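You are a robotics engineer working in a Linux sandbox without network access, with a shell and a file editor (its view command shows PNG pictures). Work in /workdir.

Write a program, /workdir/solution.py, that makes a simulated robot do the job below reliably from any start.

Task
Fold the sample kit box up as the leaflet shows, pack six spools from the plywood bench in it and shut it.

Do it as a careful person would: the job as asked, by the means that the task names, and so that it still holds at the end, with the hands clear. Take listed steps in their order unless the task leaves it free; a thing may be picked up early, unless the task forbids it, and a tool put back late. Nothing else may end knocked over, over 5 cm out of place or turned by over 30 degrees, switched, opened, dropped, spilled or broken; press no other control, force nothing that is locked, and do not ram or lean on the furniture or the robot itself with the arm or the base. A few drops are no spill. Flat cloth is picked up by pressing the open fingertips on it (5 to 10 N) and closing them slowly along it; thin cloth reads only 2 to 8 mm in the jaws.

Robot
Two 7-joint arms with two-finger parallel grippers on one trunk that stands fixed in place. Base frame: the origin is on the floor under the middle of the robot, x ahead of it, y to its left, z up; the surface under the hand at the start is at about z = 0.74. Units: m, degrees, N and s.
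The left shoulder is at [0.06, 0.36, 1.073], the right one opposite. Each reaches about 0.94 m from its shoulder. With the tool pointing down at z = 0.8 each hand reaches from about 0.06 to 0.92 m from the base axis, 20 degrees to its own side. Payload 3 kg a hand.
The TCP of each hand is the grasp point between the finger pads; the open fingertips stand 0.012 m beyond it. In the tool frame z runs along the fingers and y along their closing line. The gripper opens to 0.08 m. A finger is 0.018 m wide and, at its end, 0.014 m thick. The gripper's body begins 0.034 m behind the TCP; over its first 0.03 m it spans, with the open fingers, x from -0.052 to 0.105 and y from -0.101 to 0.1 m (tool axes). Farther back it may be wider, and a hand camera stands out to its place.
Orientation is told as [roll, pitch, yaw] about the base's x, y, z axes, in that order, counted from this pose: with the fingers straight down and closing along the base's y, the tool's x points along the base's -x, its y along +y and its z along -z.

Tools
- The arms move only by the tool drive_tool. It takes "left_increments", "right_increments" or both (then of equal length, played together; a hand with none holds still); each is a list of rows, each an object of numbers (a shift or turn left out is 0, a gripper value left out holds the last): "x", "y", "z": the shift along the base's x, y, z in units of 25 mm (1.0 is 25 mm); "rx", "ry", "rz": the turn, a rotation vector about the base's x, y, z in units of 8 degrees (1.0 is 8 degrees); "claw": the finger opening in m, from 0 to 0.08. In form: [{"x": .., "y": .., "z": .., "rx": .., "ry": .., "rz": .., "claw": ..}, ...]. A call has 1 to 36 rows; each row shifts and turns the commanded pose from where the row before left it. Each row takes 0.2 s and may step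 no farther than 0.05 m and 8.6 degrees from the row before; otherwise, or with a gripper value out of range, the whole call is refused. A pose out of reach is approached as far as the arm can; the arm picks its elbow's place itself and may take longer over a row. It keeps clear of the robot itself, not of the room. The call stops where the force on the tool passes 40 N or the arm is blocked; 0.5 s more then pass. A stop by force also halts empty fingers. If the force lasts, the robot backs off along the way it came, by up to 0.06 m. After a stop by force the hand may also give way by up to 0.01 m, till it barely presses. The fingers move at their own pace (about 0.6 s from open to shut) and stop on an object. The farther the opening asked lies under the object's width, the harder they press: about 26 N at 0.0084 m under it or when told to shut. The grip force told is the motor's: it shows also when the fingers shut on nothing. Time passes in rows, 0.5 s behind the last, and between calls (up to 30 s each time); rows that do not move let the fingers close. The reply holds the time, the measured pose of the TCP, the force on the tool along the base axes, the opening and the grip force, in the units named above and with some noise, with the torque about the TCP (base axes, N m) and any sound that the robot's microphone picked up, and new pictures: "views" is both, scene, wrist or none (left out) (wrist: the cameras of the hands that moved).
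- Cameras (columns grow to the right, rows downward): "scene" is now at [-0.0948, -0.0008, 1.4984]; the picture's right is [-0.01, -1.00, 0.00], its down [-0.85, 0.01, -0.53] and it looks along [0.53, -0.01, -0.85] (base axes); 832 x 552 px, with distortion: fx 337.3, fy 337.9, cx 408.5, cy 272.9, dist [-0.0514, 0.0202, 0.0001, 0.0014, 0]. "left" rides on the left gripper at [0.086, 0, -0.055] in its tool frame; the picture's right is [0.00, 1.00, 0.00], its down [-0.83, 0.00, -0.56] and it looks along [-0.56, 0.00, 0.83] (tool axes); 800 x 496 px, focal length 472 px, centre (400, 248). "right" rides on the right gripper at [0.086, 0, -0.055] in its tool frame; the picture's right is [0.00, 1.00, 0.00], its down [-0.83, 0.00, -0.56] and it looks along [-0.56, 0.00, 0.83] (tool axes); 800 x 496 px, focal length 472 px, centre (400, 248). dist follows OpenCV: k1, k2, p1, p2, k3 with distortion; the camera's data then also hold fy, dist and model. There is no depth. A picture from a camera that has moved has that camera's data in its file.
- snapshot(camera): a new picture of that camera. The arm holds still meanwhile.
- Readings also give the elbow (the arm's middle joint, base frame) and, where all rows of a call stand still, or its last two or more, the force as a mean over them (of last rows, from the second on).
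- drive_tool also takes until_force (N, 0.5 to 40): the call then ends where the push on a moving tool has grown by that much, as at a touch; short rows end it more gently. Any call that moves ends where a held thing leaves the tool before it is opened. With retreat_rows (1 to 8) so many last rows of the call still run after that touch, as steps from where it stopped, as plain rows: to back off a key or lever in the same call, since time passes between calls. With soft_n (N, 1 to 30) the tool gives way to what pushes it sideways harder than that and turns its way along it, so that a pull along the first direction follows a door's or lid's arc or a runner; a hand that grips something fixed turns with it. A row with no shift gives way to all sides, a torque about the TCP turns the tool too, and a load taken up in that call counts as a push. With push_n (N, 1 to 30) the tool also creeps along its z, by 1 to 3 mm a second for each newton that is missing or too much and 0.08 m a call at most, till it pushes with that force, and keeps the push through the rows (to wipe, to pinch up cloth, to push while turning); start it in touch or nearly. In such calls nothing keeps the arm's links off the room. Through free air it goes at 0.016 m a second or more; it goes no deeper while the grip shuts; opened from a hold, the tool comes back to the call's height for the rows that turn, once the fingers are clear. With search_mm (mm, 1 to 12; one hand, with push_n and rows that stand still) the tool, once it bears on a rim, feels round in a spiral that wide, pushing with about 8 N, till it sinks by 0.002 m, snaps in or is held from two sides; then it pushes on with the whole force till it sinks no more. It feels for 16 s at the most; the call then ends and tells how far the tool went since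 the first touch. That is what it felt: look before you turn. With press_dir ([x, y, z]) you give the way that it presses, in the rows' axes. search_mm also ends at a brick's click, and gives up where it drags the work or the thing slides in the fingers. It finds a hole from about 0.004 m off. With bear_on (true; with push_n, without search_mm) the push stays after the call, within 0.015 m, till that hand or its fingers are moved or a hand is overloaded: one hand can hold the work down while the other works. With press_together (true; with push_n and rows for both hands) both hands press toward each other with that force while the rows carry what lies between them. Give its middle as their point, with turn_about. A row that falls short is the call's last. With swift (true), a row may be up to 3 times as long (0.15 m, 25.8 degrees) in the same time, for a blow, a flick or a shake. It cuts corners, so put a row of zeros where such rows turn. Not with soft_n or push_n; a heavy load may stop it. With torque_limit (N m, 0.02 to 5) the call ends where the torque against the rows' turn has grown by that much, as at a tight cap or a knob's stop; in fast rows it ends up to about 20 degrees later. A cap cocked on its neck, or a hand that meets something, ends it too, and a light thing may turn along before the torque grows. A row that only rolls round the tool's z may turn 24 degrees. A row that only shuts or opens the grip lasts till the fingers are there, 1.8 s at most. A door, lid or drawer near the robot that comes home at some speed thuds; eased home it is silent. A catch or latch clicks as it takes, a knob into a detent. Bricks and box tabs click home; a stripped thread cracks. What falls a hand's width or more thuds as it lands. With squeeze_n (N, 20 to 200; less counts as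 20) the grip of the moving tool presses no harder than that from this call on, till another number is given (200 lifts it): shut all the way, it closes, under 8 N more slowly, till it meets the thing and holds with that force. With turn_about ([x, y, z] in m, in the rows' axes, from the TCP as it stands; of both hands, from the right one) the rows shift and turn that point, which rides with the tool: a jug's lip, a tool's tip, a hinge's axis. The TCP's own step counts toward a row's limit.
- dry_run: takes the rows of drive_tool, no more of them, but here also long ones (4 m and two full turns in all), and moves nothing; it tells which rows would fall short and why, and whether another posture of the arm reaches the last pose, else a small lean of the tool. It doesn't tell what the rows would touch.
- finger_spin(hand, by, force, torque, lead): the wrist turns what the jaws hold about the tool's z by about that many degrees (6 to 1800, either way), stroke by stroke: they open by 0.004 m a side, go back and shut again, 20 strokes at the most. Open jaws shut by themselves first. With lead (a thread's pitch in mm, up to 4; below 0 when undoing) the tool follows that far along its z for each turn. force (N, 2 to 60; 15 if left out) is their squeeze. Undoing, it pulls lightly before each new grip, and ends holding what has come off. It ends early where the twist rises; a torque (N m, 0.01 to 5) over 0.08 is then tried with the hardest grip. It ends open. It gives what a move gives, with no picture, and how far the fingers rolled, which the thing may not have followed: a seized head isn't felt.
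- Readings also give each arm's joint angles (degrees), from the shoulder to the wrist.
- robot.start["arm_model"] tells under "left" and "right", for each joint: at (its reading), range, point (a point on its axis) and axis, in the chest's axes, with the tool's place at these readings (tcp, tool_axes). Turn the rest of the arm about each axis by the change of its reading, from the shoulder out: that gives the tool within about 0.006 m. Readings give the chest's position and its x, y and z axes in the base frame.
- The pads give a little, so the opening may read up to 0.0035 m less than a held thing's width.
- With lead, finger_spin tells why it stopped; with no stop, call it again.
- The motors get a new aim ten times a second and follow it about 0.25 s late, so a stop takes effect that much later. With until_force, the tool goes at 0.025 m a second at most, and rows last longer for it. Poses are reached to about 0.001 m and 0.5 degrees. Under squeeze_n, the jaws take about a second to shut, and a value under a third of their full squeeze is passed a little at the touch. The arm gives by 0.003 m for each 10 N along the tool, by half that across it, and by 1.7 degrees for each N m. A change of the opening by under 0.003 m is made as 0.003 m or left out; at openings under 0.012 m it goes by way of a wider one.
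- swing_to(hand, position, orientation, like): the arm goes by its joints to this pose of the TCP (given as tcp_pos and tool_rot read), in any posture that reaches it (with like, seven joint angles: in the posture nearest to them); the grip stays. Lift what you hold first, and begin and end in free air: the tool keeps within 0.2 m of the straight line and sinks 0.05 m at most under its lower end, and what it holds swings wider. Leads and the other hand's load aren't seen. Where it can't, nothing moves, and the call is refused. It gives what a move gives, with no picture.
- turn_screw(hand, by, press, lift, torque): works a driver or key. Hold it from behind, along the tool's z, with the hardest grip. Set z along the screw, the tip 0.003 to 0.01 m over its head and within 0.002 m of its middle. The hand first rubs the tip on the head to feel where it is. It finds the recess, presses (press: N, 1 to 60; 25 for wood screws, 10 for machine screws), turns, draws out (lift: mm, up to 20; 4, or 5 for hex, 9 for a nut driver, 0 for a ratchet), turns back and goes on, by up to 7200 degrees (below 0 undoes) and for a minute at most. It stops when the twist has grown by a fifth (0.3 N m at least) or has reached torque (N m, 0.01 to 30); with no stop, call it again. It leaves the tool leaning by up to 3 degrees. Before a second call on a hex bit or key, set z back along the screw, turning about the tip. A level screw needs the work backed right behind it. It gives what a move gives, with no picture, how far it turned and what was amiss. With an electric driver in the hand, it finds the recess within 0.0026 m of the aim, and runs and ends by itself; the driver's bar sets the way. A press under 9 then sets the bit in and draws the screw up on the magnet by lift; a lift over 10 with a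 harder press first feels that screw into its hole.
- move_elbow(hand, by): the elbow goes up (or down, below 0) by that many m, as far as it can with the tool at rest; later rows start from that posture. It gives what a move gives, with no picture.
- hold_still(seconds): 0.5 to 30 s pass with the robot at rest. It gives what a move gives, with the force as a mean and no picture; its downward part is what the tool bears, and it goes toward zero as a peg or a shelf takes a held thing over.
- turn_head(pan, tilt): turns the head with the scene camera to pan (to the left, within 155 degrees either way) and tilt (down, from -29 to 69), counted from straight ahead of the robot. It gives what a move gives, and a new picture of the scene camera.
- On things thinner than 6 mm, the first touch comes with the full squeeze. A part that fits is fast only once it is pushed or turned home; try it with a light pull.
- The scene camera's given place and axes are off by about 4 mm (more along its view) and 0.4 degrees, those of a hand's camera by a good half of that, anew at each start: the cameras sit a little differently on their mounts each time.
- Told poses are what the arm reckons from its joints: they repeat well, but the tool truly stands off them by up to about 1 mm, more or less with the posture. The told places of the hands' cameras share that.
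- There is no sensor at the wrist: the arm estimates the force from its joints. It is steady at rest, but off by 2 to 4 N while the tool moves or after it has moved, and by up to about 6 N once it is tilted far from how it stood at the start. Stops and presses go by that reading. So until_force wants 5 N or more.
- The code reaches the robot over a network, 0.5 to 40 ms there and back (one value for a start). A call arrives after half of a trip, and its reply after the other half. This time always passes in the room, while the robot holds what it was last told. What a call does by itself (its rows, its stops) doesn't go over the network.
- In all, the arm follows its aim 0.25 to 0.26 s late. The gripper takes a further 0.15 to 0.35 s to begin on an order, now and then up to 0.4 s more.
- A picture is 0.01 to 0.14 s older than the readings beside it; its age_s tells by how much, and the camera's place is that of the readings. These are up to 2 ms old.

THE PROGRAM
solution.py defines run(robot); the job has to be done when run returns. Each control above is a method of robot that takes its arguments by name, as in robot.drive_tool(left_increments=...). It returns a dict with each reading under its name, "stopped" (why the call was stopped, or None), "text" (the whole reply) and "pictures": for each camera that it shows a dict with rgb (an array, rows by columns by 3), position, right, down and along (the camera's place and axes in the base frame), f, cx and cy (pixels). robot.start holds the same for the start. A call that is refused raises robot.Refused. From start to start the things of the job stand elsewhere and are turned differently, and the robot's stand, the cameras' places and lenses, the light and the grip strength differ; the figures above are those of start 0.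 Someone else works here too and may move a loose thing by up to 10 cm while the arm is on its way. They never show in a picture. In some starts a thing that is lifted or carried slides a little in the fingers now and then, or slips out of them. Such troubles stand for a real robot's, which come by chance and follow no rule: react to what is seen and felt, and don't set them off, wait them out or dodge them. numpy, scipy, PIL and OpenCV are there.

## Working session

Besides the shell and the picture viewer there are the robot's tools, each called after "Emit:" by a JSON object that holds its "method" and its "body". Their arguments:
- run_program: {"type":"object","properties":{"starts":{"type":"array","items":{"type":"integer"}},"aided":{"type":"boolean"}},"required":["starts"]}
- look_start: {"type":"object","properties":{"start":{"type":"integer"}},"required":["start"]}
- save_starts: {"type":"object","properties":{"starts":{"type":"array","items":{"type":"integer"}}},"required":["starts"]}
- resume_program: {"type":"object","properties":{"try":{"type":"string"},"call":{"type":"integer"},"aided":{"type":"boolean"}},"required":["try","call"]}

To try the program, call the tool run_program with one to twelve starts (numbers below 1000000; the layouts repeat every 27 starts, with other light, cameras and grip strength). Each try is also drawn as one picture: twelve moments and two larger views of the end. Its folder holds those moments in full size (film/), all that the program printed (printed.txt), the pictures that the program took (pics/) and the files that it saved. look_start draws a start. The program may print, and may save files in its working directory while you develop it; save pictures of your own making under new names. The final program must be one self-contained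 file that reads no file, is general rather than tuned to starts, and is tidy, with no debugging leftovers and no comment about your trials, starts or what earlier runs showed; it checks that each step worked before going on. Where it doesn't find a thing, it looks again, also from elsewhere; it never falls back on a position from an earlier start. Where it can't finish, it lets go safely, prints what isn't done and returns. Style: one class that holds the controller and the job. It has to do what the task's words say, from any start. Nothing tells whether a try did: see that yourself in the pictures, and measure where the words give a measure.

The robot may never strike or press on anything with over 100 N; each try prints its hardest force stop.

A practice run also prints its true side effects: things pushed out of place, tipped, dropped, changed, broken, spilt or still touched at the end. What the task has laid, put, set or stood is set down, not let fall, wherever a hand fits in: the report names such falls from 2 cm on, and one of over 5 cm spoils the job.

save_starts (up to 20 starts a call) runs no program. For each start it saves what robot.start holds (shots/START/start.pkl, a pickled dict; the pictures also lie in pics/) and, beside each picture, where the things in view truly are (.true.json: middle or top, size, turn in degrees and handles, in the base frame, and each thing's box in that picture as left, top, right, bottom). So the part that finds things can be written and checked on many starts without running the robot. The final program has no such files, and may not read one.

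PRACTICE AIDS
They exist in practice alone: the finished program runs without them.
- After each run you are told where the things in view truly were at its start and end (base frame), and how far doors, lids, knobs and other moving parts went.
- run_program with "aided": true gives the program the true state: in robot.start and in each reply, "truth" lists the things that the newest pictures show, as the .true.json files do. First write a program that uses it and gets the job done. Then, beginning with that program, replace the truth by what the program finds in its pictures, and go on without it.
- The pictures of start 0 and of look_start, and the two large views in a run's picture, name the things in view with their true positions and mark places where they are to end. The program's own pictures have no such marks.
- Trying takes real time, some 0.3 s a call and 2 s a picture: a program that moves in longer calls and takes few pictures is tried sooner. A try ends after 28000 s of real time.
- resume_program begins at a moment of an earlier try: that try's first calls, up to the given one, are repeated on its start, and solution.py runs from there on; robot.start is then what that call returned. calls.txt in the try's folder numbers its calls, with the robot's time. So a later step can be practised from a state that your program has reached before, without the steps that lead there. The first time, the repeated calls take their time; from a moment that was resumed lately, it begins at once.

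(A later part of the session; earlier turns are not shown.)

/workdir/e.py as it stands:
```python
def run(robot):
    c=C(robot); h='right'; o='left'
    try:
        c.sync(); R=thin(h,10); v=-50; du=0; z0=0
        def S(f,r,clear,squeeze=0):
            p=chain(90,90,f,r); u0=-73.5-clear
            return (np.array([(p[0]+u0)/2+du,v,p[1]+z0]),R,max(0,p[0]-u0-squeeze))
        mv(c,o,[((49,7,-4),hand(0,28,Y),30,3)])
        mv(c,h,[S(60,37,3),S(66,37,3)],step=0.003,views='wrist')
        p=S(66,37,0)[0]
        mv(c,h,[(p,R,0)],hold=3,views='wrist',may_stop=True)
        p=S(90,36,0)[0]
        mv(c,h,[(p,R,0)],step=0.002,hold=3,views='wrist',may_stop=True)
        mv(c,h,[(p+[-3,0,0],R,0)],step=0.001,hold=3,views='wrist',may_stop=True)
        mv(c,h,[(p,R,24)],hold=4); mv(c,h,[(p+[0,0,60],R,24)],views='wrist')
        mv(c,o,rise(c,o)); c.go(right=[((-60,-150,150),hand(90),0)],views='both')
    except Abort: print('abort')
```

View /workdir/tmp/a.png

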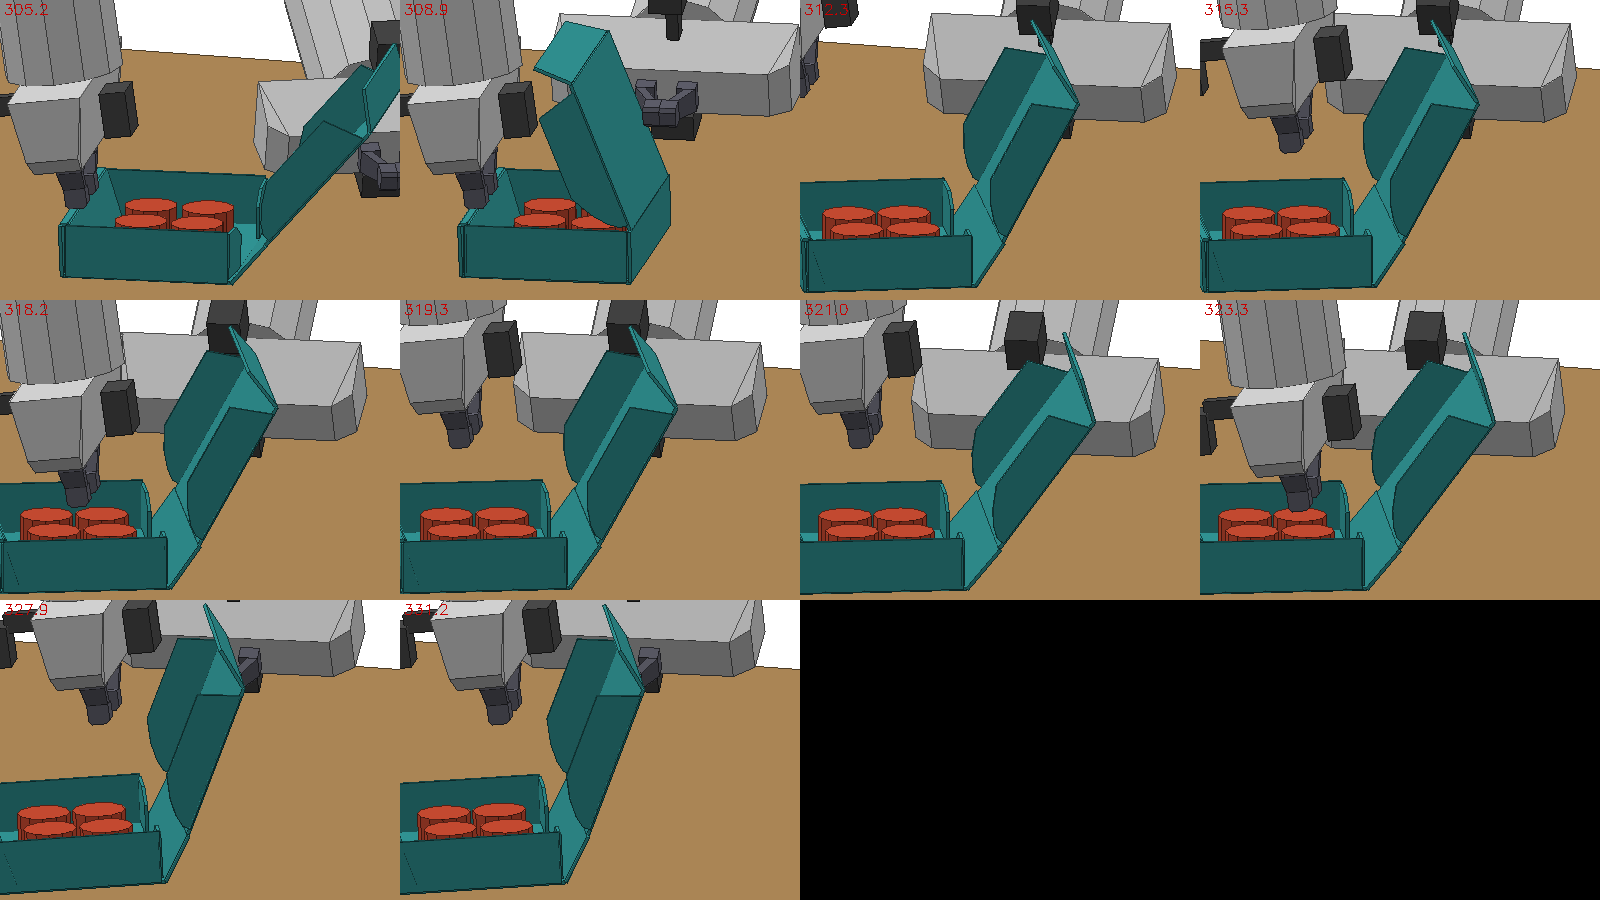

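```bash
cd /workdir && ls && cat mk.sh && cat arm.py dev.py
```

```text
arm.py
dev.py
e.py
k1.py
lib.py
lid.py
mk.sh
mont.py
old_front.py
pics
runs
shots
sim.py
solution.py
start0
steps.py
t1.py
t2.py
t3.py
t4.py
tab.py
tmp
cat arm.py dev.py steps.py e.py > solution.py
import numpy as np, pickle
from scipy.spatial.transform import Rotation as Rot
AM=pickle.load(open('/workdir/shots/0/start.pkl','rb'))['arm_model']; CH=np.array([0,0,1.073])
def rv(w):
    t=np.linalg.norm(w)
    if t<1e-12: return np.eye(3)
    k=w/t; K=np.array([[0,-k[2],k[1]],[k[2],0,-k[0]],[-k[1],k[0],0]]); return np.eye(3)+np.sin(t)*K+(1-np.cos(t))*K@K
class Arm:
    def __init__(s,h):
        m=AM[h]; s.h=h; s.at=np.array(m['at']); s.P=np.array(m['point'])+CH; s.A=np.array(m['axis']); s.A/=np.linalg.norm(s.A,axis=1)[:,None]
        s.tcp=np.array(m['tcp'])+CH; s.R=np.array(m['tool_axes']).T; s.lim=np.array(m['range'])
    def fk(s,q):
        R=np.eye(3); t=np.zeros(3); P=[]; A=[]
        for i,d in enumerate(np.radians(q-s.at)):
            p=R@s.P[i]+t; a=R@s.A[i]; P.append(p); A.append(a); M=rv(a*d); R=M@R; t=M@(t-p)+p
        return R@s.tcp+t,R@s.R,np.array(P),np.array(A)
    def jac(s,q):
        p,R,P,A=s.fk(q); return p,R,np.vstack([np.cross(A,p-P).T,A.T])
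    def ik(s,q,p1,R1,n=3):
        for _ in range(n):
            p,R,J=s.jac(q); e=np.r_[p1-p,Rot.from_matrix(R1@R.T).as_rotvec()]
            q=q+np.degrees(J.T@np.linalg.solve(J@J.T+1e-5*np.eye(6),e))
        return q
def segd(a0,a1,b0,b1):
    "distances between all pairs of segments (n,3),(m,3)"
    d1=(a1-a0)[:,None]; d2=(b1-b0)[None]; r=a0[:,None]-b0[None]
    a=(d1*d1).sum(-1)+1e-12; e=(d2*d2).sum(-1)+1e-12; f=(d2*r).sum(-1); c=(d1*r).sum(-1); b=(d1*d2).sum(-1)
    s=np.clip((b*f-c*e)/(a*e-b*b+1e-14),0,1); t=np.clip((b*s+f)/e,0,1); s=np.clip((b*t-c)/a,0,1)
    return np.linalg.norm(r+d1*s[...,None]-d2*t[...,None],axis=-1)
NAMES=['base','l1','l2','upper','elbow','fore','plate','cap','l6','l7','hand','cam']
def caps(arm,q,par=None):
    p,R,P,A=arm.fk(q); z=R[:,2]; S=P[1]; E=P[3]; W=P[4]; F=P[6]
    f=A[4]*np.sign(A[4]@(W-E)); g=1 if arm.h=='right' else -1; y=A[5]*g
    F=p-z*((p-W)@z); up=A[2]*np.sign(A[2]@(E-S)); Z=np.array([0,0,1.])
    C=[(S-Z*0.3,S-Z*0.15,0.065),(S-Z*0.15,S,0.06),(S-A[1]*0.065,S+A[1]*0.065,0.06),(S+up*0.05,S+up*0.25,0.06),(E-A[3]*0.06,E+A[3]*0.06,0.06),(W-f*0.33,W-f*0.21,0.058),
       (W-f*0.2+y*0.06,W+y*0.09,0.036),(W+y*0.06,W+y*0.07,0.05),(W+y*0.02,W-y*0.02,0.048),(F-z*0.045,F+z*0.09,0.046),(p-z*0.072-R[:,1]*0.072,p-z*0.072+R[:,1]*0.072,0.032),(p-z*0.062-R[:,0]*0.035,p-z*0.06+R[:,0]*0.088,0.02)]
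    return np.array([c[0] for c in C]),np.array([c[1] for c in C]),np.array([c[2] for c in C])
def between(ca,cb):
    return segd(ca[0],ca[1],cb[0],cb[1])-ca[2][:,None]-cb[2][None]
def amin(D,ia=0,ib=0):
    i,j=np.unravel_index(D.argmin(),D.shape); return round(1000*D[i,j]),NAMES[i+ia],NAMES[j+ib]
def swivel(arm,q):
    p,R,P,A=arm.fk(q); S,E,W=P[1],P[3],P[4]; a=(W-S)/np.linalg.norm(W-S); up=np.array([0,0,1.])-a*a[2]; up/=np.linalg.norm(up)
    out=np.cross(up,a)*(1 if arm.h=='left' else -1)
    return np.degrees(np.arctan2((E-S)@out,(E-S)@up))
def track(arm,q,p1,R1,psi=None,n=None):
    "straight move to a pose; with psi, the elbow is steered to that swivel on the way"
    p0,R0,_,_=arm.fk(q); w=Rot.from_matrix(R1@R0.T).as_rotvec(); s0=swivel(arm,q)
    n=n or int(max(np.linalg.norm(p1-p0)/0.02,np.linalg.norm(w)/0.1,0 if psi is None else abs(psi-s0)/4))+1
    for i in range(1,n+1):
        p=p0+(p1-p0)*i/n; R=rv(w*i/n)@R0; q=arm.ik(q,p,R,2)
        if psi is not None:
            N=np.linalg.svd(arm.jac(q)[2])[2][-1]; s=swivel(arm,q); d=(swivel(arm,q+N*0.1)-s)/0.1
            q=arm.ik(q+N*np.clip((s0+(psi-s0)*i/n-s)/d,-15,15),p,R,2)
    return q
import numpy as np, os, sys, json
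from scipy.spatial.transform import Rotation as Rot
np.set_printoptions(suppress=True,linewidth=200)
R0=np.diag([-1.,1,-1])
def rpy(r,p,y): return Rot.from_euler('xyz',[r,p,y],degrees=True).as_matrix()@R0
def rot(ax,a): return Rot.from_rotvec(np.radians(a)*np.array(ax,float)).as_matrix()
X,Y,Z=np.eye(3)
def AB(n): return n if ' ' not in n and n!='lid' else {'lid':'LID','lid flap':'FLAP','wall top':'TOP','inner wall':'IN','front wall':'FW','back wall':'BW'}.get(n,''.join(w[0] for w in n.split()))
class Abort(Exception): pass
class Log:
    "records every call and its readings"
    def __init__(s,r): s._r=r; s.start=r.start; s.Refused=r.Refused; s.L=[('start',{},s.keep(r.start))]
    def keep(s,d): return {k:v for k,v in d.items() if k!='pictures'}
    def __getattr__(s,n):
        def f(**k):
            d=getattr(s._r,n)(**k); s.L.append((n,k,s.keep(d))); return d
        return f
    def save(s):
        import pickle; pickle.dump(s.L,open('log.pkl','wb'))
class C:
    def __init__(s,robot,o=(0.395,-0.0222),yaw=5.8):
        s.r=robot; s.last=robot.start
        s.cmd={h:s.pose(h) for h in ('left','right')}
        s.o=np.array([o[0],o[1],0.74]); s.B=rot(Z,yaw)
    def pose(s,h):
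        return np.array(s.last[h+'_tcp_pos']), rpy(*s.last[h+'_tool_rot'])
    def tip(s,h):
        p,R=s.pose(h); return np.round(1000*s.B.T@(p+0.012*R[:,2]-s.o),1)
    def wrist(s,h):
        import pickle
        if not hasattr(s,'am'): s.am=s.r.start.get('arm_model') or pickle.load(open('/workdir/shots/0/start.pkl','rb'))['arm_model']
        m=s.am[h]; q=np.array(s.last[h+'_joint angles'])-m['at']; p=np.array(m['point'][4])
        for i in (3,2,1,0): p=rot(m['axis'][i],q[i])@(p-m['point'][i])+m['point'][i]
        return np.round(1000*s.B.T@(p+s.last['chest position']-s.o)), np.round(1000*s.B.T@(s.last[h+'_elbow']-s.o)), np.round(s.last[h+'_joint angles'])
    def arms(s):
        if 'left_elbow' not in s.last: return
        for h in ('left','right'): print('     ',h,'wrist %s elbow %s q %s'%s.wrist(h))
    def force(s,h): return s.B.T@np.array(s.last[h+'_wrist_force'])
    def ang(s,n):
        for x in s.last.get('truth') or []:
            if 'now' in x and AB(x['name'][15:])==n: return x['now']
    def w(s,uvz,R):
        R=s.B@R
        return s.o+s.B@np.array(uvz)/1000-0.012*R[:,2],R
    def go(s,left=None,right=None,step=0.03,turn=7,hold=0,may_stop=False,**k):
        # each: list of (uvz_mm of the tip, R in box frame, claw)
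        P={h:p for h,p in (('left',left),('right',right)) if p}
        rows={h:[] for h in P}
        for i in range(max(map(len,P.values()))):
            D={}; st=step
            for h,p in P.items():
                q=p[min(i,len(p)-1)]; t,R=s.w(q[0],q[1]); p0,Ra=s.cmd[h]; st=min(st,q[3]/1000) if len(q)>3 else st
                D[h]=(t-p0,Rot.from_matrix(R@Ra.T).as_rotvec(degrees=True),q[2] if len(q)>2 else None); s.cmd[h]=(t,R)
            n=int(max(max(1,np.ceil(np.linalg.norm(d)/st-1e-6),np.ceil(np.linalg.norm(w)/turn)) for d,w,_ in D.values()))
            for h,(d,w,c) in D.items():
                row=dict(zip(['x','y','z','rx','ry','rz'],map(float,list(d/n/0.025)+list(w/n/8))))
                if c is not None: row['claw']=c/1000
                rows[h]+=[row]*n
        for h in rows: rows[h]+=[{}]*hold
        N=len(next(iter(rows.values())))
        for a in range(0,N,36):
            kk=dict(k)
            if a+36<N: kk.pop('views',None)
            s.last=s.r.drive_tool(**{h+'_increments':r[a:a+36] for h,r in rows.items()},**kk)
            if s.last['stopped'] or 'out of reach' in s.last['text']:
                print('STOP',s.last['stopped'])
                for h in s.cmd: s.cmd[h]=s.pose(h)
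                if not may_stop: s.rep(); s.arms(); s.snap('scene'); raise Abort
                break
        s.rep(P)
        return s.last
    def swing(s,h,t,R,psi):
        p,Rr=s.w(t,R)
        if 'left_joint angles' not in s.last: return s.go(**{h:[(t,R)]},turn=8.5)
        q=track(Arm(h),np.array(s.last[h+'_joint angles']),p,Rr,psi)
        s.last=s.r.swing_to(hand=h,position=p.tolist(),orientation=Rot.from_matrix(Rr@R0).as_euler('xyz',degrees=True).tolist(),like=q.tolist())
        s.cmd[h]=(p,Rr); s.rep([h]); print('   like',q.round(),'got',s.last[h+'_joint angles'])
    def clear(s):
        if 'left_joint angles' not in s.last: return ''
        D=between(*[caps(Arm(h),np.array(s.last[h+'_joint angles'])) for h in ('left','right')]); D[10:,10:]=1
        return '%d %s/%s'%amin(D)
    def rep(s,hs=('left','right')):
        L=s.last
        extra=[l for l in L['text'].split('\n') if not l.startswith(('t:','left_','right_','chest','head','left joints','right joints','stops so far','stopped in'))]
        print('t%.1f'%L['t'],*['%s tip%s F%s o%.1f'%(h[0],s.tip(h),np.round(s.B.T@L[h+'_wrist_force'],1),L[h+'_opening']*1000) for h in hs],*extra,s.clear())
        if L.get('pictures'): s.truth()
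    def sync(s):
        T={x['name']:x for x in s.last.get('truth') or []}
        b=T.get('sample kit box')
        if not b: print('no box seen'); return
        a=b['yaw']+90
        if 'pivot' in T.get('sample kit box left side',{}) and 'sample kit box right side' in T:
            P=[(n,np.array(T['sample kit box '+n]['pivot'][:2]),np.array(q)/1000) for n,q in (('left side',(0,94)),('right side',(0,-94)),('front wall',(-71.5,0)),('back wall',(71.5,0))) if 'sample kit box '+n in T]
            p=np.array([x[1] for x in P]); q=np.array([x[2] for x in P]); p=p-p.mean(0); q=q-q.mean(0)
            a=(a+np.degrees(np.arctan2((q[:,0]*p[:,1]-q[:,1]*p[:,0]).sum(),(p*q).sum())))/2
        s.o=np.array([*b['centre'][:2],0.74]); s.B=rot(Z,a)
    def truth(s):
        T=s.last.get('truth') or []
        if isinstance(T,dict): T=T.get('things',T)
        out=[]
        for x in T:
            if 'now' in x and abs(x['now'])<0.5: continue
            if 'now' in x: out.append('%s=%.1f'%(AB(x['name'][15:]),x['now']))
            elif x['name']=='sample kit box': out.append('BOX %s %s t%s'%(x['centre'],x['yaw'],x['tilt']))
        print('   ',', '.join(sorted(out)))
    def snap(s,c):
        s.last={**s.last,**s.r.snapshot(camera=c)}; s.truth()
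    def wait(s,t):
        while t>0: s.last=s.r.hold_still(seconds=min(t,30)); t-=30
def hand(yaw,lean=0,axis=X): return rot(axis,lean)@rpy(0,0,yaw)
```

```bash
cd /workdir && cat steps.py lid.py e.py
```

```text
def hand(yaw,lean=0,axis=X): return rot(axis,lean)@rpy(0,0,yaw)
OTHER={'left':'right','right':'left'}; SG={'left':1,'right':-1}
def sd(a): return np.sin(np.radians(a))
def cd(a): return np.cos(np.radians(a))
def at(off,p,R):
    "tip centre such that the tool-frame offset (mm from the tip centre) lies at p"
    return np.array(p,float)-R@np.array(off,float)
def corner(R,d,gap=0):
    "offset of the square finger edge that faces direction d"
    return (0,np.sign(R[:,1]@d)*(14+gap/2),0)
def mv(c,h,path,**k): return c.go(**{h:path},**k)
def thin(h,lean=10): return hand(-90*SG[h],-SG[h]*lean)
def press(h,u,v,depth=9,R=None,claw=50):
    if R is None: R=thin(h,12)
    return [((u,v,65),R,claw),((u,v,9),R,claw,20),((u,v,3),R,claw,1.5),((u,v,4-depth),R,claw,2)]
def rise(c,h,z=70):
    R=c.B.T@c.cmd[h][1]; t=c.tip(h)
    return [((t[0],t[1],t[2]+2),R),((t[0],t[1],z),R)]
def edge(c,h,p,d,R,also={}):
    "p: point of the card's edge, d: inward direction. Leaves the finger bearing on it; returns the edge found and the table's height"
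    p=np.array([p[0],p[1],0.]); q=p+d*18
    c.go(**{h:[(q+Z*65,R,0),(q+Z*8,R,0,20),(q+Z*3,R,0,1.3),(q+Z*0.5,R,0,2)]},**also)
    z0=c.tip(h)[2]-2.7; o=p-d*18
    mv(c,h,[(q+Z*(z0+6),R,0),(o+Z*(z0+6),R,0),(o+Z*(z0+2),R,0,2),(o+Z*(z0+0.7),R,0,0.7)])
    F0=c.force(h)@d; s=-13; z=z0+0.7; z+=np.clip(z0+0.7-c.tip(h)[2],-0.5,0.5)
    for i in range(6):
        mv(c,h,[(p+d*s+Z*z,R,0,2)])
        F=F0-c.force(h)@d
        if F>6: break
        s+=min((8.5-F)/3.3,2)
    else: raise Abort
    return p+d*((c.tip(h)-p)@d+14),z-0.7
def side(c,h,u0=0):
    g=SG[h]; o=OTHER[h]; R=hand(0)
    e,z0=edge(c,h,(u0,g*137.4),-g*Y,R,{o:press(o,0,-g*50)}); e=abs(e[1]); print('edge',e,z0)
    def P(a,r,Rr,off=1.35,dz=0): return (at(corner(Rr,-g*Y),(u0,g*(e-43.4+r*cd(a)+off*sd(a)),z0+1.35+r*sd(a)-off*cd(a)+dz),Rr),Rr,0)
    mv(c,h,[P(a,39.9,R,0.65) for a in range(3,40,3)],step=0.004,views='wrist')
    if c.ang(h[0]+'s')<25: raise Abort
    mv(c,h,[P(24,45,R),P(12,46,R),P(3,46,R)],step=0.01)
    path=[P(a,42.4,R,dz=-np.interp(a,(12,50,80),(7,5,9))) for a in range(12,81,6)]
    def W(a): return P(a,33,hand(0,-g*np.interp(a,(80,120),(0,18))))
    def now():
        t=c.tip(h)+c.B.T@c.pose(h)[1]@corner(W(150)[1],-g*Y); return np.degrees(np.arctan2(t[2]-z0-1.35,g*t[1]-e+43.4))+2.3
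    mv(c,h,path+[W(a) for a in (90,100,110,120,128,133,138,143,148,152,155)],step=0.007); print('angle',now())
    c.wait(4); print('angle',now()); c.wait(6); print('angle',now()); c.snap(h)
    mv(c,h,[W(135),W(120),W(100),((u0,g*135,40),R,0),((u0,g*150,75),R,0)],step=0.02)
def ear(c,h,d,end=148):
    g=SG[h]; r=40 if d>0 else 45; z=26
    def P(a,claw,dv=0,dz=0):
        return (np.array([d*(68.3+r*cd(a)),g*(94+dv-r*sd(a)),z+dz]),hand(-g*(a if d>0 else 180-a)),claw)
    mv(c,h,[P(0,44,16,40),P(0,44,16),P(0,30,10),P(0,14,4),P(0,0,2),P(0,0,1),P(0,0,0)],turn=8.5)
    mv(c,h,[P(a,0) for a in np.linspace(0,end,19)[1:]],turn=8.5,views='wrist'); c.wait(4)
    mv(c,h,[P(a,0) for a in np.linspace(end,100,8)[1:]]+[P(100,16)]*3+[P(100,16,0,40)],turn=8.5,views='wrist')
def chain(a,b,b2,r,off=1.35):
    p=np.array([-71.5,1.35])
    for L,t in ((43.2,a),(6.5,a+b),(r,a+b+b2)): p=p+L*np.array([-cd(t),sd(t)])
    return p+off*np.array([-sd(t),-cd(t)])
def E(a,b,out=0,low=11): return chain(a,b,b,41.5+out)-[0,low]
def front(c,h):
    g=SG[h]; o=OTHER[h]; R=hand(-90*g); v=g*50; H=hand(0,28,Y); G=40
    c.swing(o,(50,-g*8,110),H,60); c.swing(h,(-145,g*70,110),R,30)
    e,z0=edge(c,h,(-163,v),X,R,{o:[((50,-g*8,z+2),H,30,st) for z,st in ((60,30),(9,20),(3,1.5),(-6,2))]}); du=e[0]+163.2; print('edge',e,z0)
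    def Q(p,gap=0): return (np.array([p[0]+du-14-gap/2,v,p[1]+z0]),R,gap)
    mv(c,h,[Q(chain(a,min(a*0.7,12),min(a*0.6,11),np.interp(a,(0,25),(38.3,40)),0.65)) for a in list(np.arange(1,15,1.5))+list(range(16,57,3))],step=0.007,hold=3,views='both')
    if c.ang('FW')<30: raise Abort
    p=chain(55,12,11,40,0.65); R=thin(h,12)
    mv(c,h,[Q(p+[-8,2]),Q(p+[-24,0]),Q(E(19,0,9)+[0,30]),Q(E(19,0,9))],step=0.02,views='both')
    mv(c,h,[Q(E(a,b,-1),min(G,max(0,2*(a-40)))) for a,b in ((19,2),(22,4),(26,7),(32,9),(38,10),(44,10),(50,10),(56,10),(62,10),(68,11))]+[Q(chain(a,b,10,32),G) for a,b in ((74,12),(80,13),(86,14),(90,17))],step=0.007,views='both')
    mv(c,h,[Q(chain(90,b,14,r),G) for b,r in ((24,32),(32,33),(40,34))],step=0.007,views='both')
    mv(c,h,[Q(chain(90,b,14,r),G) for b,r in ((50,35),(60,36),(68,37),(76,38))],step=0.007,views='both')
    def S(f,r,clear):
        p=chain(90,90,f,r); u0=-72.85-clear
        return (np.array([(p[0]+u0)/2+du,v,p[1]+z0]),R,p[0]-u0)
    mv(c,h,[S(0,27,3),S(10,28,3),S(20,29,2)],step=0.003,views='both')
    mv(c,h,[S(30,30,1),S(40,30,0),S(50,30,0)],step=0.003,views='both')
    mv(c,h,[S(58,30,0),S(66,30,0),S(74,30,0),S(82,30,0)],step=0.002,views='both')
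    p=S(90,30,0)[0]
    mv(c,h,[(p,R,0)],hold=5,views='both'); c.wait(2)
    mv(c,h,[(p,R,24)],hold=4); mv(c,h,[(p+[0,0,60],R,24)],views='both')
    mv(c,o,rise(c,o),views='both')
def back(h): return hand(-90*SG[h],-12,Y)
def walls(c,snap):
    side(c,'right')
    c.go(right=[((0,-150,75),thin('right'),50)],left=rise(c,'left')); c.go(left=[((0,160,75),hand(0),0)]); snap()
    side(c,'left'); c.go(right=rise(c,'right')+[((-115,-78,70),back('right'),0)]); snap(); c.go(right=press('right',-115,-78,8,back('right'),0))
    ear(c,'left',1); c.go(left=[((30,120,66),hand(-110),30)]); ear(c,'left',-1)
    c.go(right=rise(c,'right')+[((-60,-160,70),thin('right'),30),((60,-160,70),hand(0),30)],left=[((0,90,70),thin('left'),50)]); snap(); c.go(left=press('left',170,80,7))
    ear(c,'right',1); ear(c,'right',-1); c.go(left=rise(c,'left'),right=[((-100,-100,75),hand(90),0)]); snap()
def lidp(b,lam,l,w=0):
    "(u,z) of the point l along the lid and w off its inner side"
    t=b+lam
    return np.array([71.5+43.2*cd(b)+l*cd(t)-w*sd(t),1.35+43.2*sd(b)+l*sd(t)+w*cd(t)])
def floor(h,depth=9): 
    g=SG[h]; R=hand(0,-6,Y)
    return [((-18,g*20,z),R,50,st) for z,st in ((70,30),(9,20),(3,1.5),(4-depth,2))]
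def raise_lid(c,h,u0=205,top=100):
    g=SG[h]; o=OTHER[h]; R=hand(0)
    e,z0=edge(c,h,(u0,g*125),-g*Y,R,{o:floor(o)}); e=abs(e[1]); print('edge',e,z0)
    t=np.array([u0-71.5,0,z0+0.7-1.35])
    def P(a,dv):
        return (np.array([71.5,g*(e+14-dv),1.35])+rot(Y,-a)@t,hand(0,-0.45*a,Y),0)
    mv(c,h,[P(a,np.interp(a,(0,8,60),(2.5,3.5,5))) for a in [1,2,3,4,6,8,10]+list(range(16,top+1,6))],step=0.015,hold=3,views='wrist')
    c.wait(3)
    mv(c,h,[P(a,5) for a in range(top-8,55,-8)]+[P(56,-20)],step=0.02,views='wrist')
def fork(h,t=85,yaw=0): return rot(Z,SG[h]*yaw)@hand(90*SG[h],-SG[h]*t)
def wing(c,h,b0=32,end=155,l0=52):
    g=SG[h]
    def K(b,v=110):
        u,z=lidp(b,min(10,max(0,b-50)*0.3),np.interp(b,(b0,90),(75,l0)),-1.35); return (np.array([u+14,g*v,z-9*np.interp(b,(70,90),(1,0))]),fork(h,np.interp(b,(b0,70),(70,85)),np.interp(b,(b0,80),(25,0))),0)
    p=K(b0,150); mv(c,h,[(p[0]+Z*60,p[1],0),p,K(b0)])
    mv(c,h,[K(b) for b in np.linspace(b0,90,11)],step=0.012,views='wrist')
    R=fork(h); z=44.5+l0
    def F(s,w,gap): return (np.array([71.5-w+gap/2,g*(89.6-s),z]),R,gap)
    def A(a,r,lean,gap): return F(-r*cd(a)-1.35*sd(a),r*sd(a)-1.35*cd(a)+lean-14,gap)
    mv(c,h,[F(-29,-8,0)]+[A(a,r,lean,gap) for a,r,lean,gap in ((12,29,10,0),(25,29,10,0),(38,30,10,10),(50,31,9,20),(62,32,8,30),(74,33,7,40),(85,34,6,40))],step=0.004,views='wrist')
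    def B(a,r,lean,clear):
        w=r*sd(a)-1.35*cd(a); return F(-r*cd(a)-1.35*sd(a)+1,w+lean,w+1.35+clear)
    mv(c,h,[B(100,22,5,14),B(110,22,4,10),B(120,23,3,6),B(130,23,2,2)],step=0.003,views='wrist')
    mv(c,h,[B(140,23,0,0),B(end,23,0,0)],step=0.002,hold=3,views='wrist'); c.wait(6); c.snap(h)
    mv(c,h,[F(17,30,60),F(17,35,80),F(17,35,80),F(-45,35,80)],views='wrist')
def flap(c,h,end=100):
    g=SG[h]; R0_=hand(-90*g)
    def P(b,f,claw,r=7):
        p=lidp(b,0,133)+r*np.array([cd(b+f),sd(b+f)]); return (np.array([p[0],0,p[1]]),rot(Y,90-b-f)@R0_,claw)
    mv(c,h,[P(55,10,80,70),P(55,10,80,45),P(55,8,80)],views='wrist')
    mv(c,h,[P(57,4,50),P(59,2,25),P(60,0,10),P(60,0,0)],hold=4,views='wrist')
    mv(c,h,[P(np.interp(f,(0,end),(60,46)),f,0) for f in np.linspace(0,end,15)[1:]],views='wrist'); c.wait(4)
    mv(c,h,[P(50,f,0) for f in (85,72,60)]+[P(50,60,30)]*3+[P(50,60,30,70)],views='wrist')
def shut(c,a,f0=56,l0=50):
    b=OTHER[a]; g=SG[a]
    def A(t,out=0,v=78):
        R=fork(a,np.interp(t,(40,70,100,135),(70,85,85,60)),np.interp(t,(40,70),(20,0))); top=t<90
        u,z=lidp(min(t,90),max(0,t-90),l0+18*top,-1.35-out); return (at(np.add(corner(R,-X),(9 if top else -9,0,-3)),(u,g*v,z),R),R,0)
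    RB=hand(0,-8,Y); vb=-g*15
    def B(e,f,r=25,out=0):
        p=180-e+f; u,z=lidp(90,90-e,133)+r*np.array([cd(p),sd(p)])+(1.35+out)*np.array([sd(p),-cd(p)]); return (at((-8,0,-1.5),(u,vb,z),RB),RB,30)
    def Wl(z): return ((-68,vb,z),RB,30,3 if z<52 else 30)
    p=A(30,0,135)
    c.go(**{a:[(p[0]+Z*60,p[1],0),p,p,A(30)],b:[Wl(110),Wl(54),Wl(50),Wl(41)]},views='both')
    mv(c,a,[A(t) for t in (40,50,60,70,80,89,91,99,107,115)],step=0.012,views='both')
    p=B(35,f0,out=30)[0]
    mv(c,b,[Wl(52),((-135,vb,75),RB,30),((-135,vb,p[2]),RB,30)])
    mv(c,a,[A(t) for t in (121,127,133,139,145)],step=0.01,views='both')
    mv(c,b,[B(35,f0,out=30),B(35,f0,out=6)]);mv(c,b,[B(35,f) for f in (f0,65,75,85,95,104)],step=0.005,views='both')
    E_=(31,27,23,19,16,13.5)
    c.go(**{a:[A(180-e) for e in E_],b:[B(e,105) for e in E_]},step=0.005,views='both')
    p=B(13.5,105)[0]
    mv(c,b,[(p+[-15,0,3],RB,30),(p+[-15,0,50],RB,30)],views='both')
    mv(c,a,[A(174),A(180,-2)],step=0.003,views='both')
    mv(c,b,[((-48,vb,90),RB,30),((-48,vb,62),RB,30),((-48,vb,45),RB,30,3)],views='both')
    c.wait(3)
    c.go(**{a:rise(c,a,120),b:rise(c,b,120)},views='both'); c.wait(3); c.snap('scene')
def run(robot):
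    c=C(robot); h='right'; o='left'
    try:
        c.sync(); R=thin(h,10); v=-50; du=0; z0=0
        def S(f,r,clear,squeeze=0):
            p=chain(90,90,f,r); u0=-73.5-clear
            return (np.array([(p[0]+u0)/2+du,v,p[1]+z0]),R,max(0,p[0]-u0-squeeze))
        mv(c,o,[((49,7,-4),hand(0,28,Y),30,3)])
        mv(c,h,[S(60,37,3),S(66,37,3)],step=0.003,views='wrist')
        p=S(66,37,0)[0]
        mv(c,h,[(p,R,0)],hold=3,views='wrist',may_stop=True)
        p=S(90,36,0)[0]
        mv(c,h,[(p,R,0)],step=0.002,hold=3,views='wrist',may_stop=True)
        mv(c,h,[(p+[-3,0,0],R,0)],step=0.001,hold=3,views='wrist',may_stop=True)
        mv(c,h,[(p,R,24)],hold=4); mv(c,h,[(p+[0,0,60],R,24)],views='wrist')
        mv(c,o,rise(c,o)); c.go(right=[((-60,-150,150),hand(90),0)],views='both')
    except Abort: print('abort')
```

View /workdir/start0/pics/000_scene.png

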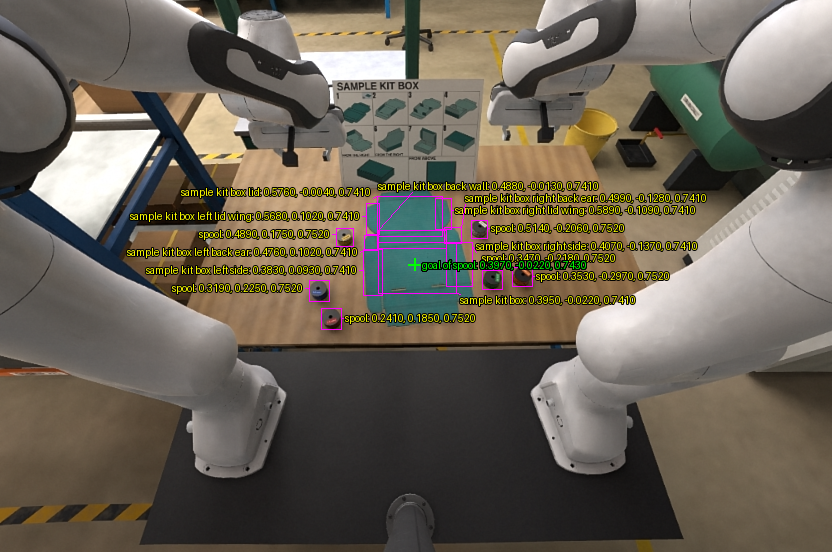

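```bash
cd /workdir && cat lib.py mont.py tab.py; ls runs runs/027_start0 runs/027_start0/pics tmp; cat shots/0/pics/000_scene.true.json | head -c 5000
```

```text
import cv2,numpy as np,json
def load(p):
    c=json.load(open(p+'.json')); c['rgb']=cv2.imread(p+'.png')[:,:,::-1].copy()
    for k in ('position','right','down','along'): c[k]=np.array(c[k])
    return c
def project(c,P):
    d=np.asarray(P,float)-c['position']
    z=d@c['along']; x=d@c['right']/z; y=d@c['down']/z
    if 'dist' in c:
        k1,k2,p1,p2,k3=c['dist']; r2=x*x+y*y; g=1+k1*r2+k2*r2*r2+k3*r2**3
        x,y=x*g+2*p1*x*y+p2*(r2+2*x*x), y*g+p1*(r2+2*y*y)+2*p2*x*y
    return np.stack([c['f']*x+c['cx'],c.get('fy',c['f'])*y+c['cy']],-1)
def ortho(c,o,yaw,ur,vr,z,res):
    # u ahead (picture up), v left (picture left)
    u=np.arange(ur[1],ur[0],-res); v=np.arange(vr[1],vr[0],-res)
    V,U=np.meshgrid(v,u); a=np.radians(yaw)
    P=np.stack([o[0]+U*np.cos(a)-V*np.sin(a),o[1]+U*np.sin(a)+V*np.cos(a),np.full_like(U,z)],-1)
    q=project(c,P).astype(np.float32)
    return cv2.remap(c['rgb'],q[...,0],q[...,1],cv2.INTER_CUBIC)
import sys,cv2,glob,numpy as np
# mont.py RUN CAM first last cols [width]
run,cam=sys.argv[1:3]; a,b,n=map(int,sys.argv[3:6]); W=int(sys.argv[6]) if len(sys.argv)>6 else 500
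F=sorted(glob.glob('runs/%s/pics/*_%s.png'%(run,cam))); F=F[a:b if b else None]
I=[]
for f in F:
    im=cv2.imread(f)
    if len(sys.argv)>7: x0,y0,x1,y1=map(int,sys.argv[7].split(',')); im=im[y0:y1,x0:x1]
    im=cv2.resize(im,(W,W*im.shape[0]//im.shape[1]),interpolation=cv2.INTER_AREA if W<im.shape[1] else cv2.INTER_CUBIC); cv2.putText(im,f.split('/')[-1][:-4],(3,14),0,0.5,(0,255,255)); I.append(im)
I+=[I[0]*0]*(-len(I)%n)
cv2.imwrite('tmp/a.png',np.vstack([np.hstack(I[i:i+n]) for i in range(0,len(I),n)]))
import json,glob,numpy as np
for s in range(14):
    T={}; sp=[]
    for f in glob.glob('shots/%d/pics/*.true.json'%s):
        J=json.load(open(f)); J=J if isinstance(J,list) else J.get('things',J)
        for x in J:
            if x['name']=='spool':
                if x['centre'] not in sp: sp.append(x['centre'])
            else: T[x['name']]=x
    b=T['sample kit box']; a=np.radians(b['yaw']+90); B=np.array([[np.cos(a),-np.sin(a)],[np.sin(a),np.cos(a)]]); o=np.array(b['centre'][:2])
    f=lambda p:np.round(1000*B.T@(np.array(p[:2])-o)).astype(int).tolist()
    l=T.get('box leaflet'); L=''
    if l: L=(l['centre'][:2],l['yaw'],f(np.array(l['centre'][:2])+[-0.0965,0.21]),f(np.array(l['centre'][:2])+[-0.0965,-0.21]))
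    print(s,o,b['yaw']+90,L,sorted(f(p) for p in sp))
runs:
002_start1
003_start0
004_start0
005_start0
006_start0
007_start0
008_start0
009_start0
010_start0
011_start0
012_start0
013_start0
014_start0
015_start0
016_start0
017_start0
018_start0
019_start0
020_start0
020_start4
021_start0
021_start4
022_start0
023_start0
024_start0
025_start0
026_start0
027_start0

runs/027_start0:
calls.txt
film
film.png
pics
printed.txt
solution.py

runs/027_start0/pics:
092_scene.json
092_scene.png
094_right.json
094_right.png
095_right.json
095_right.png
096_right.json
096_right.png
097_right.json
097_right.png
099_right.json
099_right.png
102_right.json
102_right.png
102_scene.json
102_scene.png

tmp:
a.png
a1.png
b.png
ears.pkl
flap.pkl
front.pkl
grid.png
o1.txt
o2.txt
sides.pkl
wing1.pkl
wings.pkl
z0.png
{"time_s": 0.0, "things": [{"name": "sample kit box", "centre": [0.395, -0.022, 0.741], "size": [0.188, 0.143, 0.003], "yaw": -84.0, "tilt": 0, "foot_top_z": [0.74, 0.743], "box": [378, 242, 456, 293]}, {"name": "spool", "centre": [0.489, 0.175, 0.752], "size": [0.044, 0.044, 0.024], "yaw": -54.0, "tilt": 0, "foot_top_z": [0.74, 0.764], "box": [336, 228, 353, 246]}, {"name": "sample kit box inside", "top": [0.397, -0.022, 0.743], "size": [0.161, 0.106], "yaw": -84.0}, {"name": "spool", "centre": [0.514, -0.206, 0.752], "size": [0.044, 0.044, 0.024], "yaw": 40.0, "tilt": 0, "foot_top_z": [0.74, 0.764], "box": [471, 220, 487, 238]}, {"name": "spool", "centre": [0.347, -0.218, 0.752], "size": [0.044, 0.044, 0.024], "yaw": -11.0, "tilt": 0, "foot_top_z": [0.74, 0.764], "box": [482, 270, 502, 289]}, {"name": "spool", "centre": [0.319, 0.225, 0.752], "size": [0.044, 0.044, 0.024], "yaw": -96.0, "tilt": 0, "foot_top_z": [0.74, 0.764], "box": [309, 280, 329, 301]}, {"name": "spool", "centre":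 [0.241, 0.185, 0.752], "size": [0.044, 0.044, 0.024], "yaw": -72.0, "tilt": 0, "foot_top_z": [0.74, 0.764], "box": [321, 308, 341, 329]}, {"name": "spool", "centre": [0.353, -0.297, 0.752], "size": [0.044, 0.044, 0.024], "yaw": 38.0, "tilt": 0, "foot_top_z": [0.74, 0.764], "box": [512, 267, 532, 286]}, {"name": "sample kit box left lid wing", "centre": [0.568, 0.102, 0.741], "handles": [[0.576, 0.113, 0.741]], "moves": "turns", "axis": [0.99, 0.1, 0.0], "pivot": [0.567, 0.085, 0.741], "now": 0.0, "shut_open": [90.0, 0.0], "box": [366, 203, 379, 234]}, {"name": "sample kit box left back ear", "centre": [0.476, 0.102, 0.741], "handles": [[0.494, 0.095, 0.741]], "moves": "turns", "axis": [0.1, -0.99, 0.0], "pivot": [0.451, 0.1, 0.741], "now": 0.0, "shut_open": [90.0, 0.0], "box": [364, 235, 377, 250]}, {"name": "sample kit box right lid wing", "centre": [0.589, -0.109, 0.741], "handles": [[0.6, -0.118, 0.741]], "moves": "turns", "axis": [-0.99, -0.1, 0.0], "pivot": [0.585, -0.093, 0.741], "now": 0.0, "shut_open": [90.0, 0.0], "box": [435, 198, 451, 229]}, {"name": "sample kit box right back ear", "centre": [0.499, -0.128, 0.741], "handles": [[0.517, -0.122, 0.741]], "moves": "turns", "axis": [0.1, -0.99, 0.0], "pivot": [0.475, -0.131, 0.741], "now": 0.0, "shut_open": [90.0, 0.0], "box": [444, 227, 461, 243]}, {"name": "sample kit box left side", "centre": [0.383, 0.093, 0.741], "moves": "turns", "axis": [0.99, 0.1, 0.0], "pivot": [0.386, 0.071, 0.741], "now": 0.0, "shut_open": [90.0, 0.0], "box": [363, 249, 382, 295]}, {"name": "sample kit box lid", "centre": [0.576, -0.004, 0.741], "moves": "turns", "axis": [0.1, -0.99, 0.0], "pivot": [0.509, -0.011, 0.741], "now": 0.0, "shut_open": [90.0, 0.0], "box": [377, 196, 442, 236]}, {"name": "sample kit box back wall", "centre":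 [0.488, -0.013, 0.741], "moves": "turns", "axis": [0.1, -0.99, 0.0], "pivot": [0.466, -0.015, 0.741], "now": -0.0, "shut_open": [90.0, 0.0], "box": [378, 230, 446, 248]}, {"name": "sample kit box right side", "centre": [0.407, -0.137, 0.741], "moves": "turns", "axis": [-0.99, -0.1, 0.0], "pivot": [0.405, -0.116, 0.741], "now": 0.0, "shut_open": [90.0, 0.0], "box": [446, 242, 472, 286]}]}
```

```bash
cd /workdir && cat runs/027_start0/printed.txt | tail -30; tail -12 runs/027_start0/calls.txt | cut -c1-200; python3 - <<'E'
import cv2,numpy as np
a=cv2.imread('runs/027_start0/pics/102_scene.png')[150:370,300:560]; a=cv2.resize(a,None,fx=3,fy=3,interpolation=cv2.INTER_CUBIC)
b=cv2.imread('runs/027_start0/pics/102_right.png'); b=cv2.resize(b,(int(800*660/496),660))
cv2.imwrite('tmp/a.png',np.hstack([a,b]))
E
```

```text
t190.9 l tip[50.4  5.1  7.3] F[-2.9  5.5 33.3] o30.1 39 cam/l7
t192.3 r tip[-61.8 -49.2  12.5] F[2.2 1.9 1.8] o28.2 40 cam/l7
    BOX [0.402, -0.024, 0.741] -85.0 t0, FW=89.3, IN=57.0, TOP=97.5, lbe=84.3, ls=90.8, rbe=85.4, rfe=89.5, rs=90.2
t193.6 r tip[-62.4 -50.   11.9] F[-5.3 -1.1  2.4] o19.8 42 cam/l7
    BOX [0.402, -0.024, 0.741] -85.0 t0, FW=90.3, TOP=82.3, lbe=84.3, ls=90.8, rbe=85.4, rfe=89.8, rs=90.1
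t195.6 r tip[-68.1 -50.1  11.8] F[ 0.9 -0.4 10.3] o9.0 45 cam/l7
    BOX [0.402, -0.024, 0.741] -85.0 t0, FW=89.9, TOP=71.6, lbe=84.3, ls=90.8, rbe=85.4, rfe=89.6, rs=89.3
t197.3 r tip[-68.1 -50.   11.8] F[9.1 2.7 9. ] o9.0 45 cam/l7
    BOX [0.402, -0.024, 0.741] -85.0 t0, FW=89.9, TOP=71.8, lbe=84.3, ls=90.8, rbe=85.4, rfe=89.6, rs=89.3
t198.8 r tip[-68.6 -49.9   8.3] F[ 0.2  0.7 -0.3] o24.0 45 cam/l7
t199.7 r tip[-68.8 -49.8  68.3] F[-1.2  1.1 -2. ] o24.0 54 l7/hand
    BOX [0.402, -0.024, 0.741] -85.0 t0, FW=89.5, IN=101.6, TOP=77.3, lbe=84.4, ls=90.8, rbe=85.4, rfe=89.6, rs=89.3
t201.1 l tip[50.9  5.  68.5] F[1.  2.4 1.5] o30.4 44 cam/l7
t202.6 r tip[ -60.7 -150.6  148.8] F[-0.8  0.2 -1.4] o0.0 115 l7/hand
    BOX [0.402, -0.024, 0.742] -85.0 t0, FW=89.5, IN=101.3, TOP=77.5, lbe=84.3, ls=90.7, rbe=85.4, rs=89.3
64 186.4 s drive_tool
65 189.3 s drive_tool
66 189.3 s snapshot
67 190.9 s drive_tool
68 192.3 s drive_tool
69 193.6 s drive_tool
70 195.6 s drive_tool
71 197.3 s drive_tool
72 198.8 s drive_tool
73 199.7 s drive_tool
74 201.1 s drive_tool
75 202.6 s drive_tool
```

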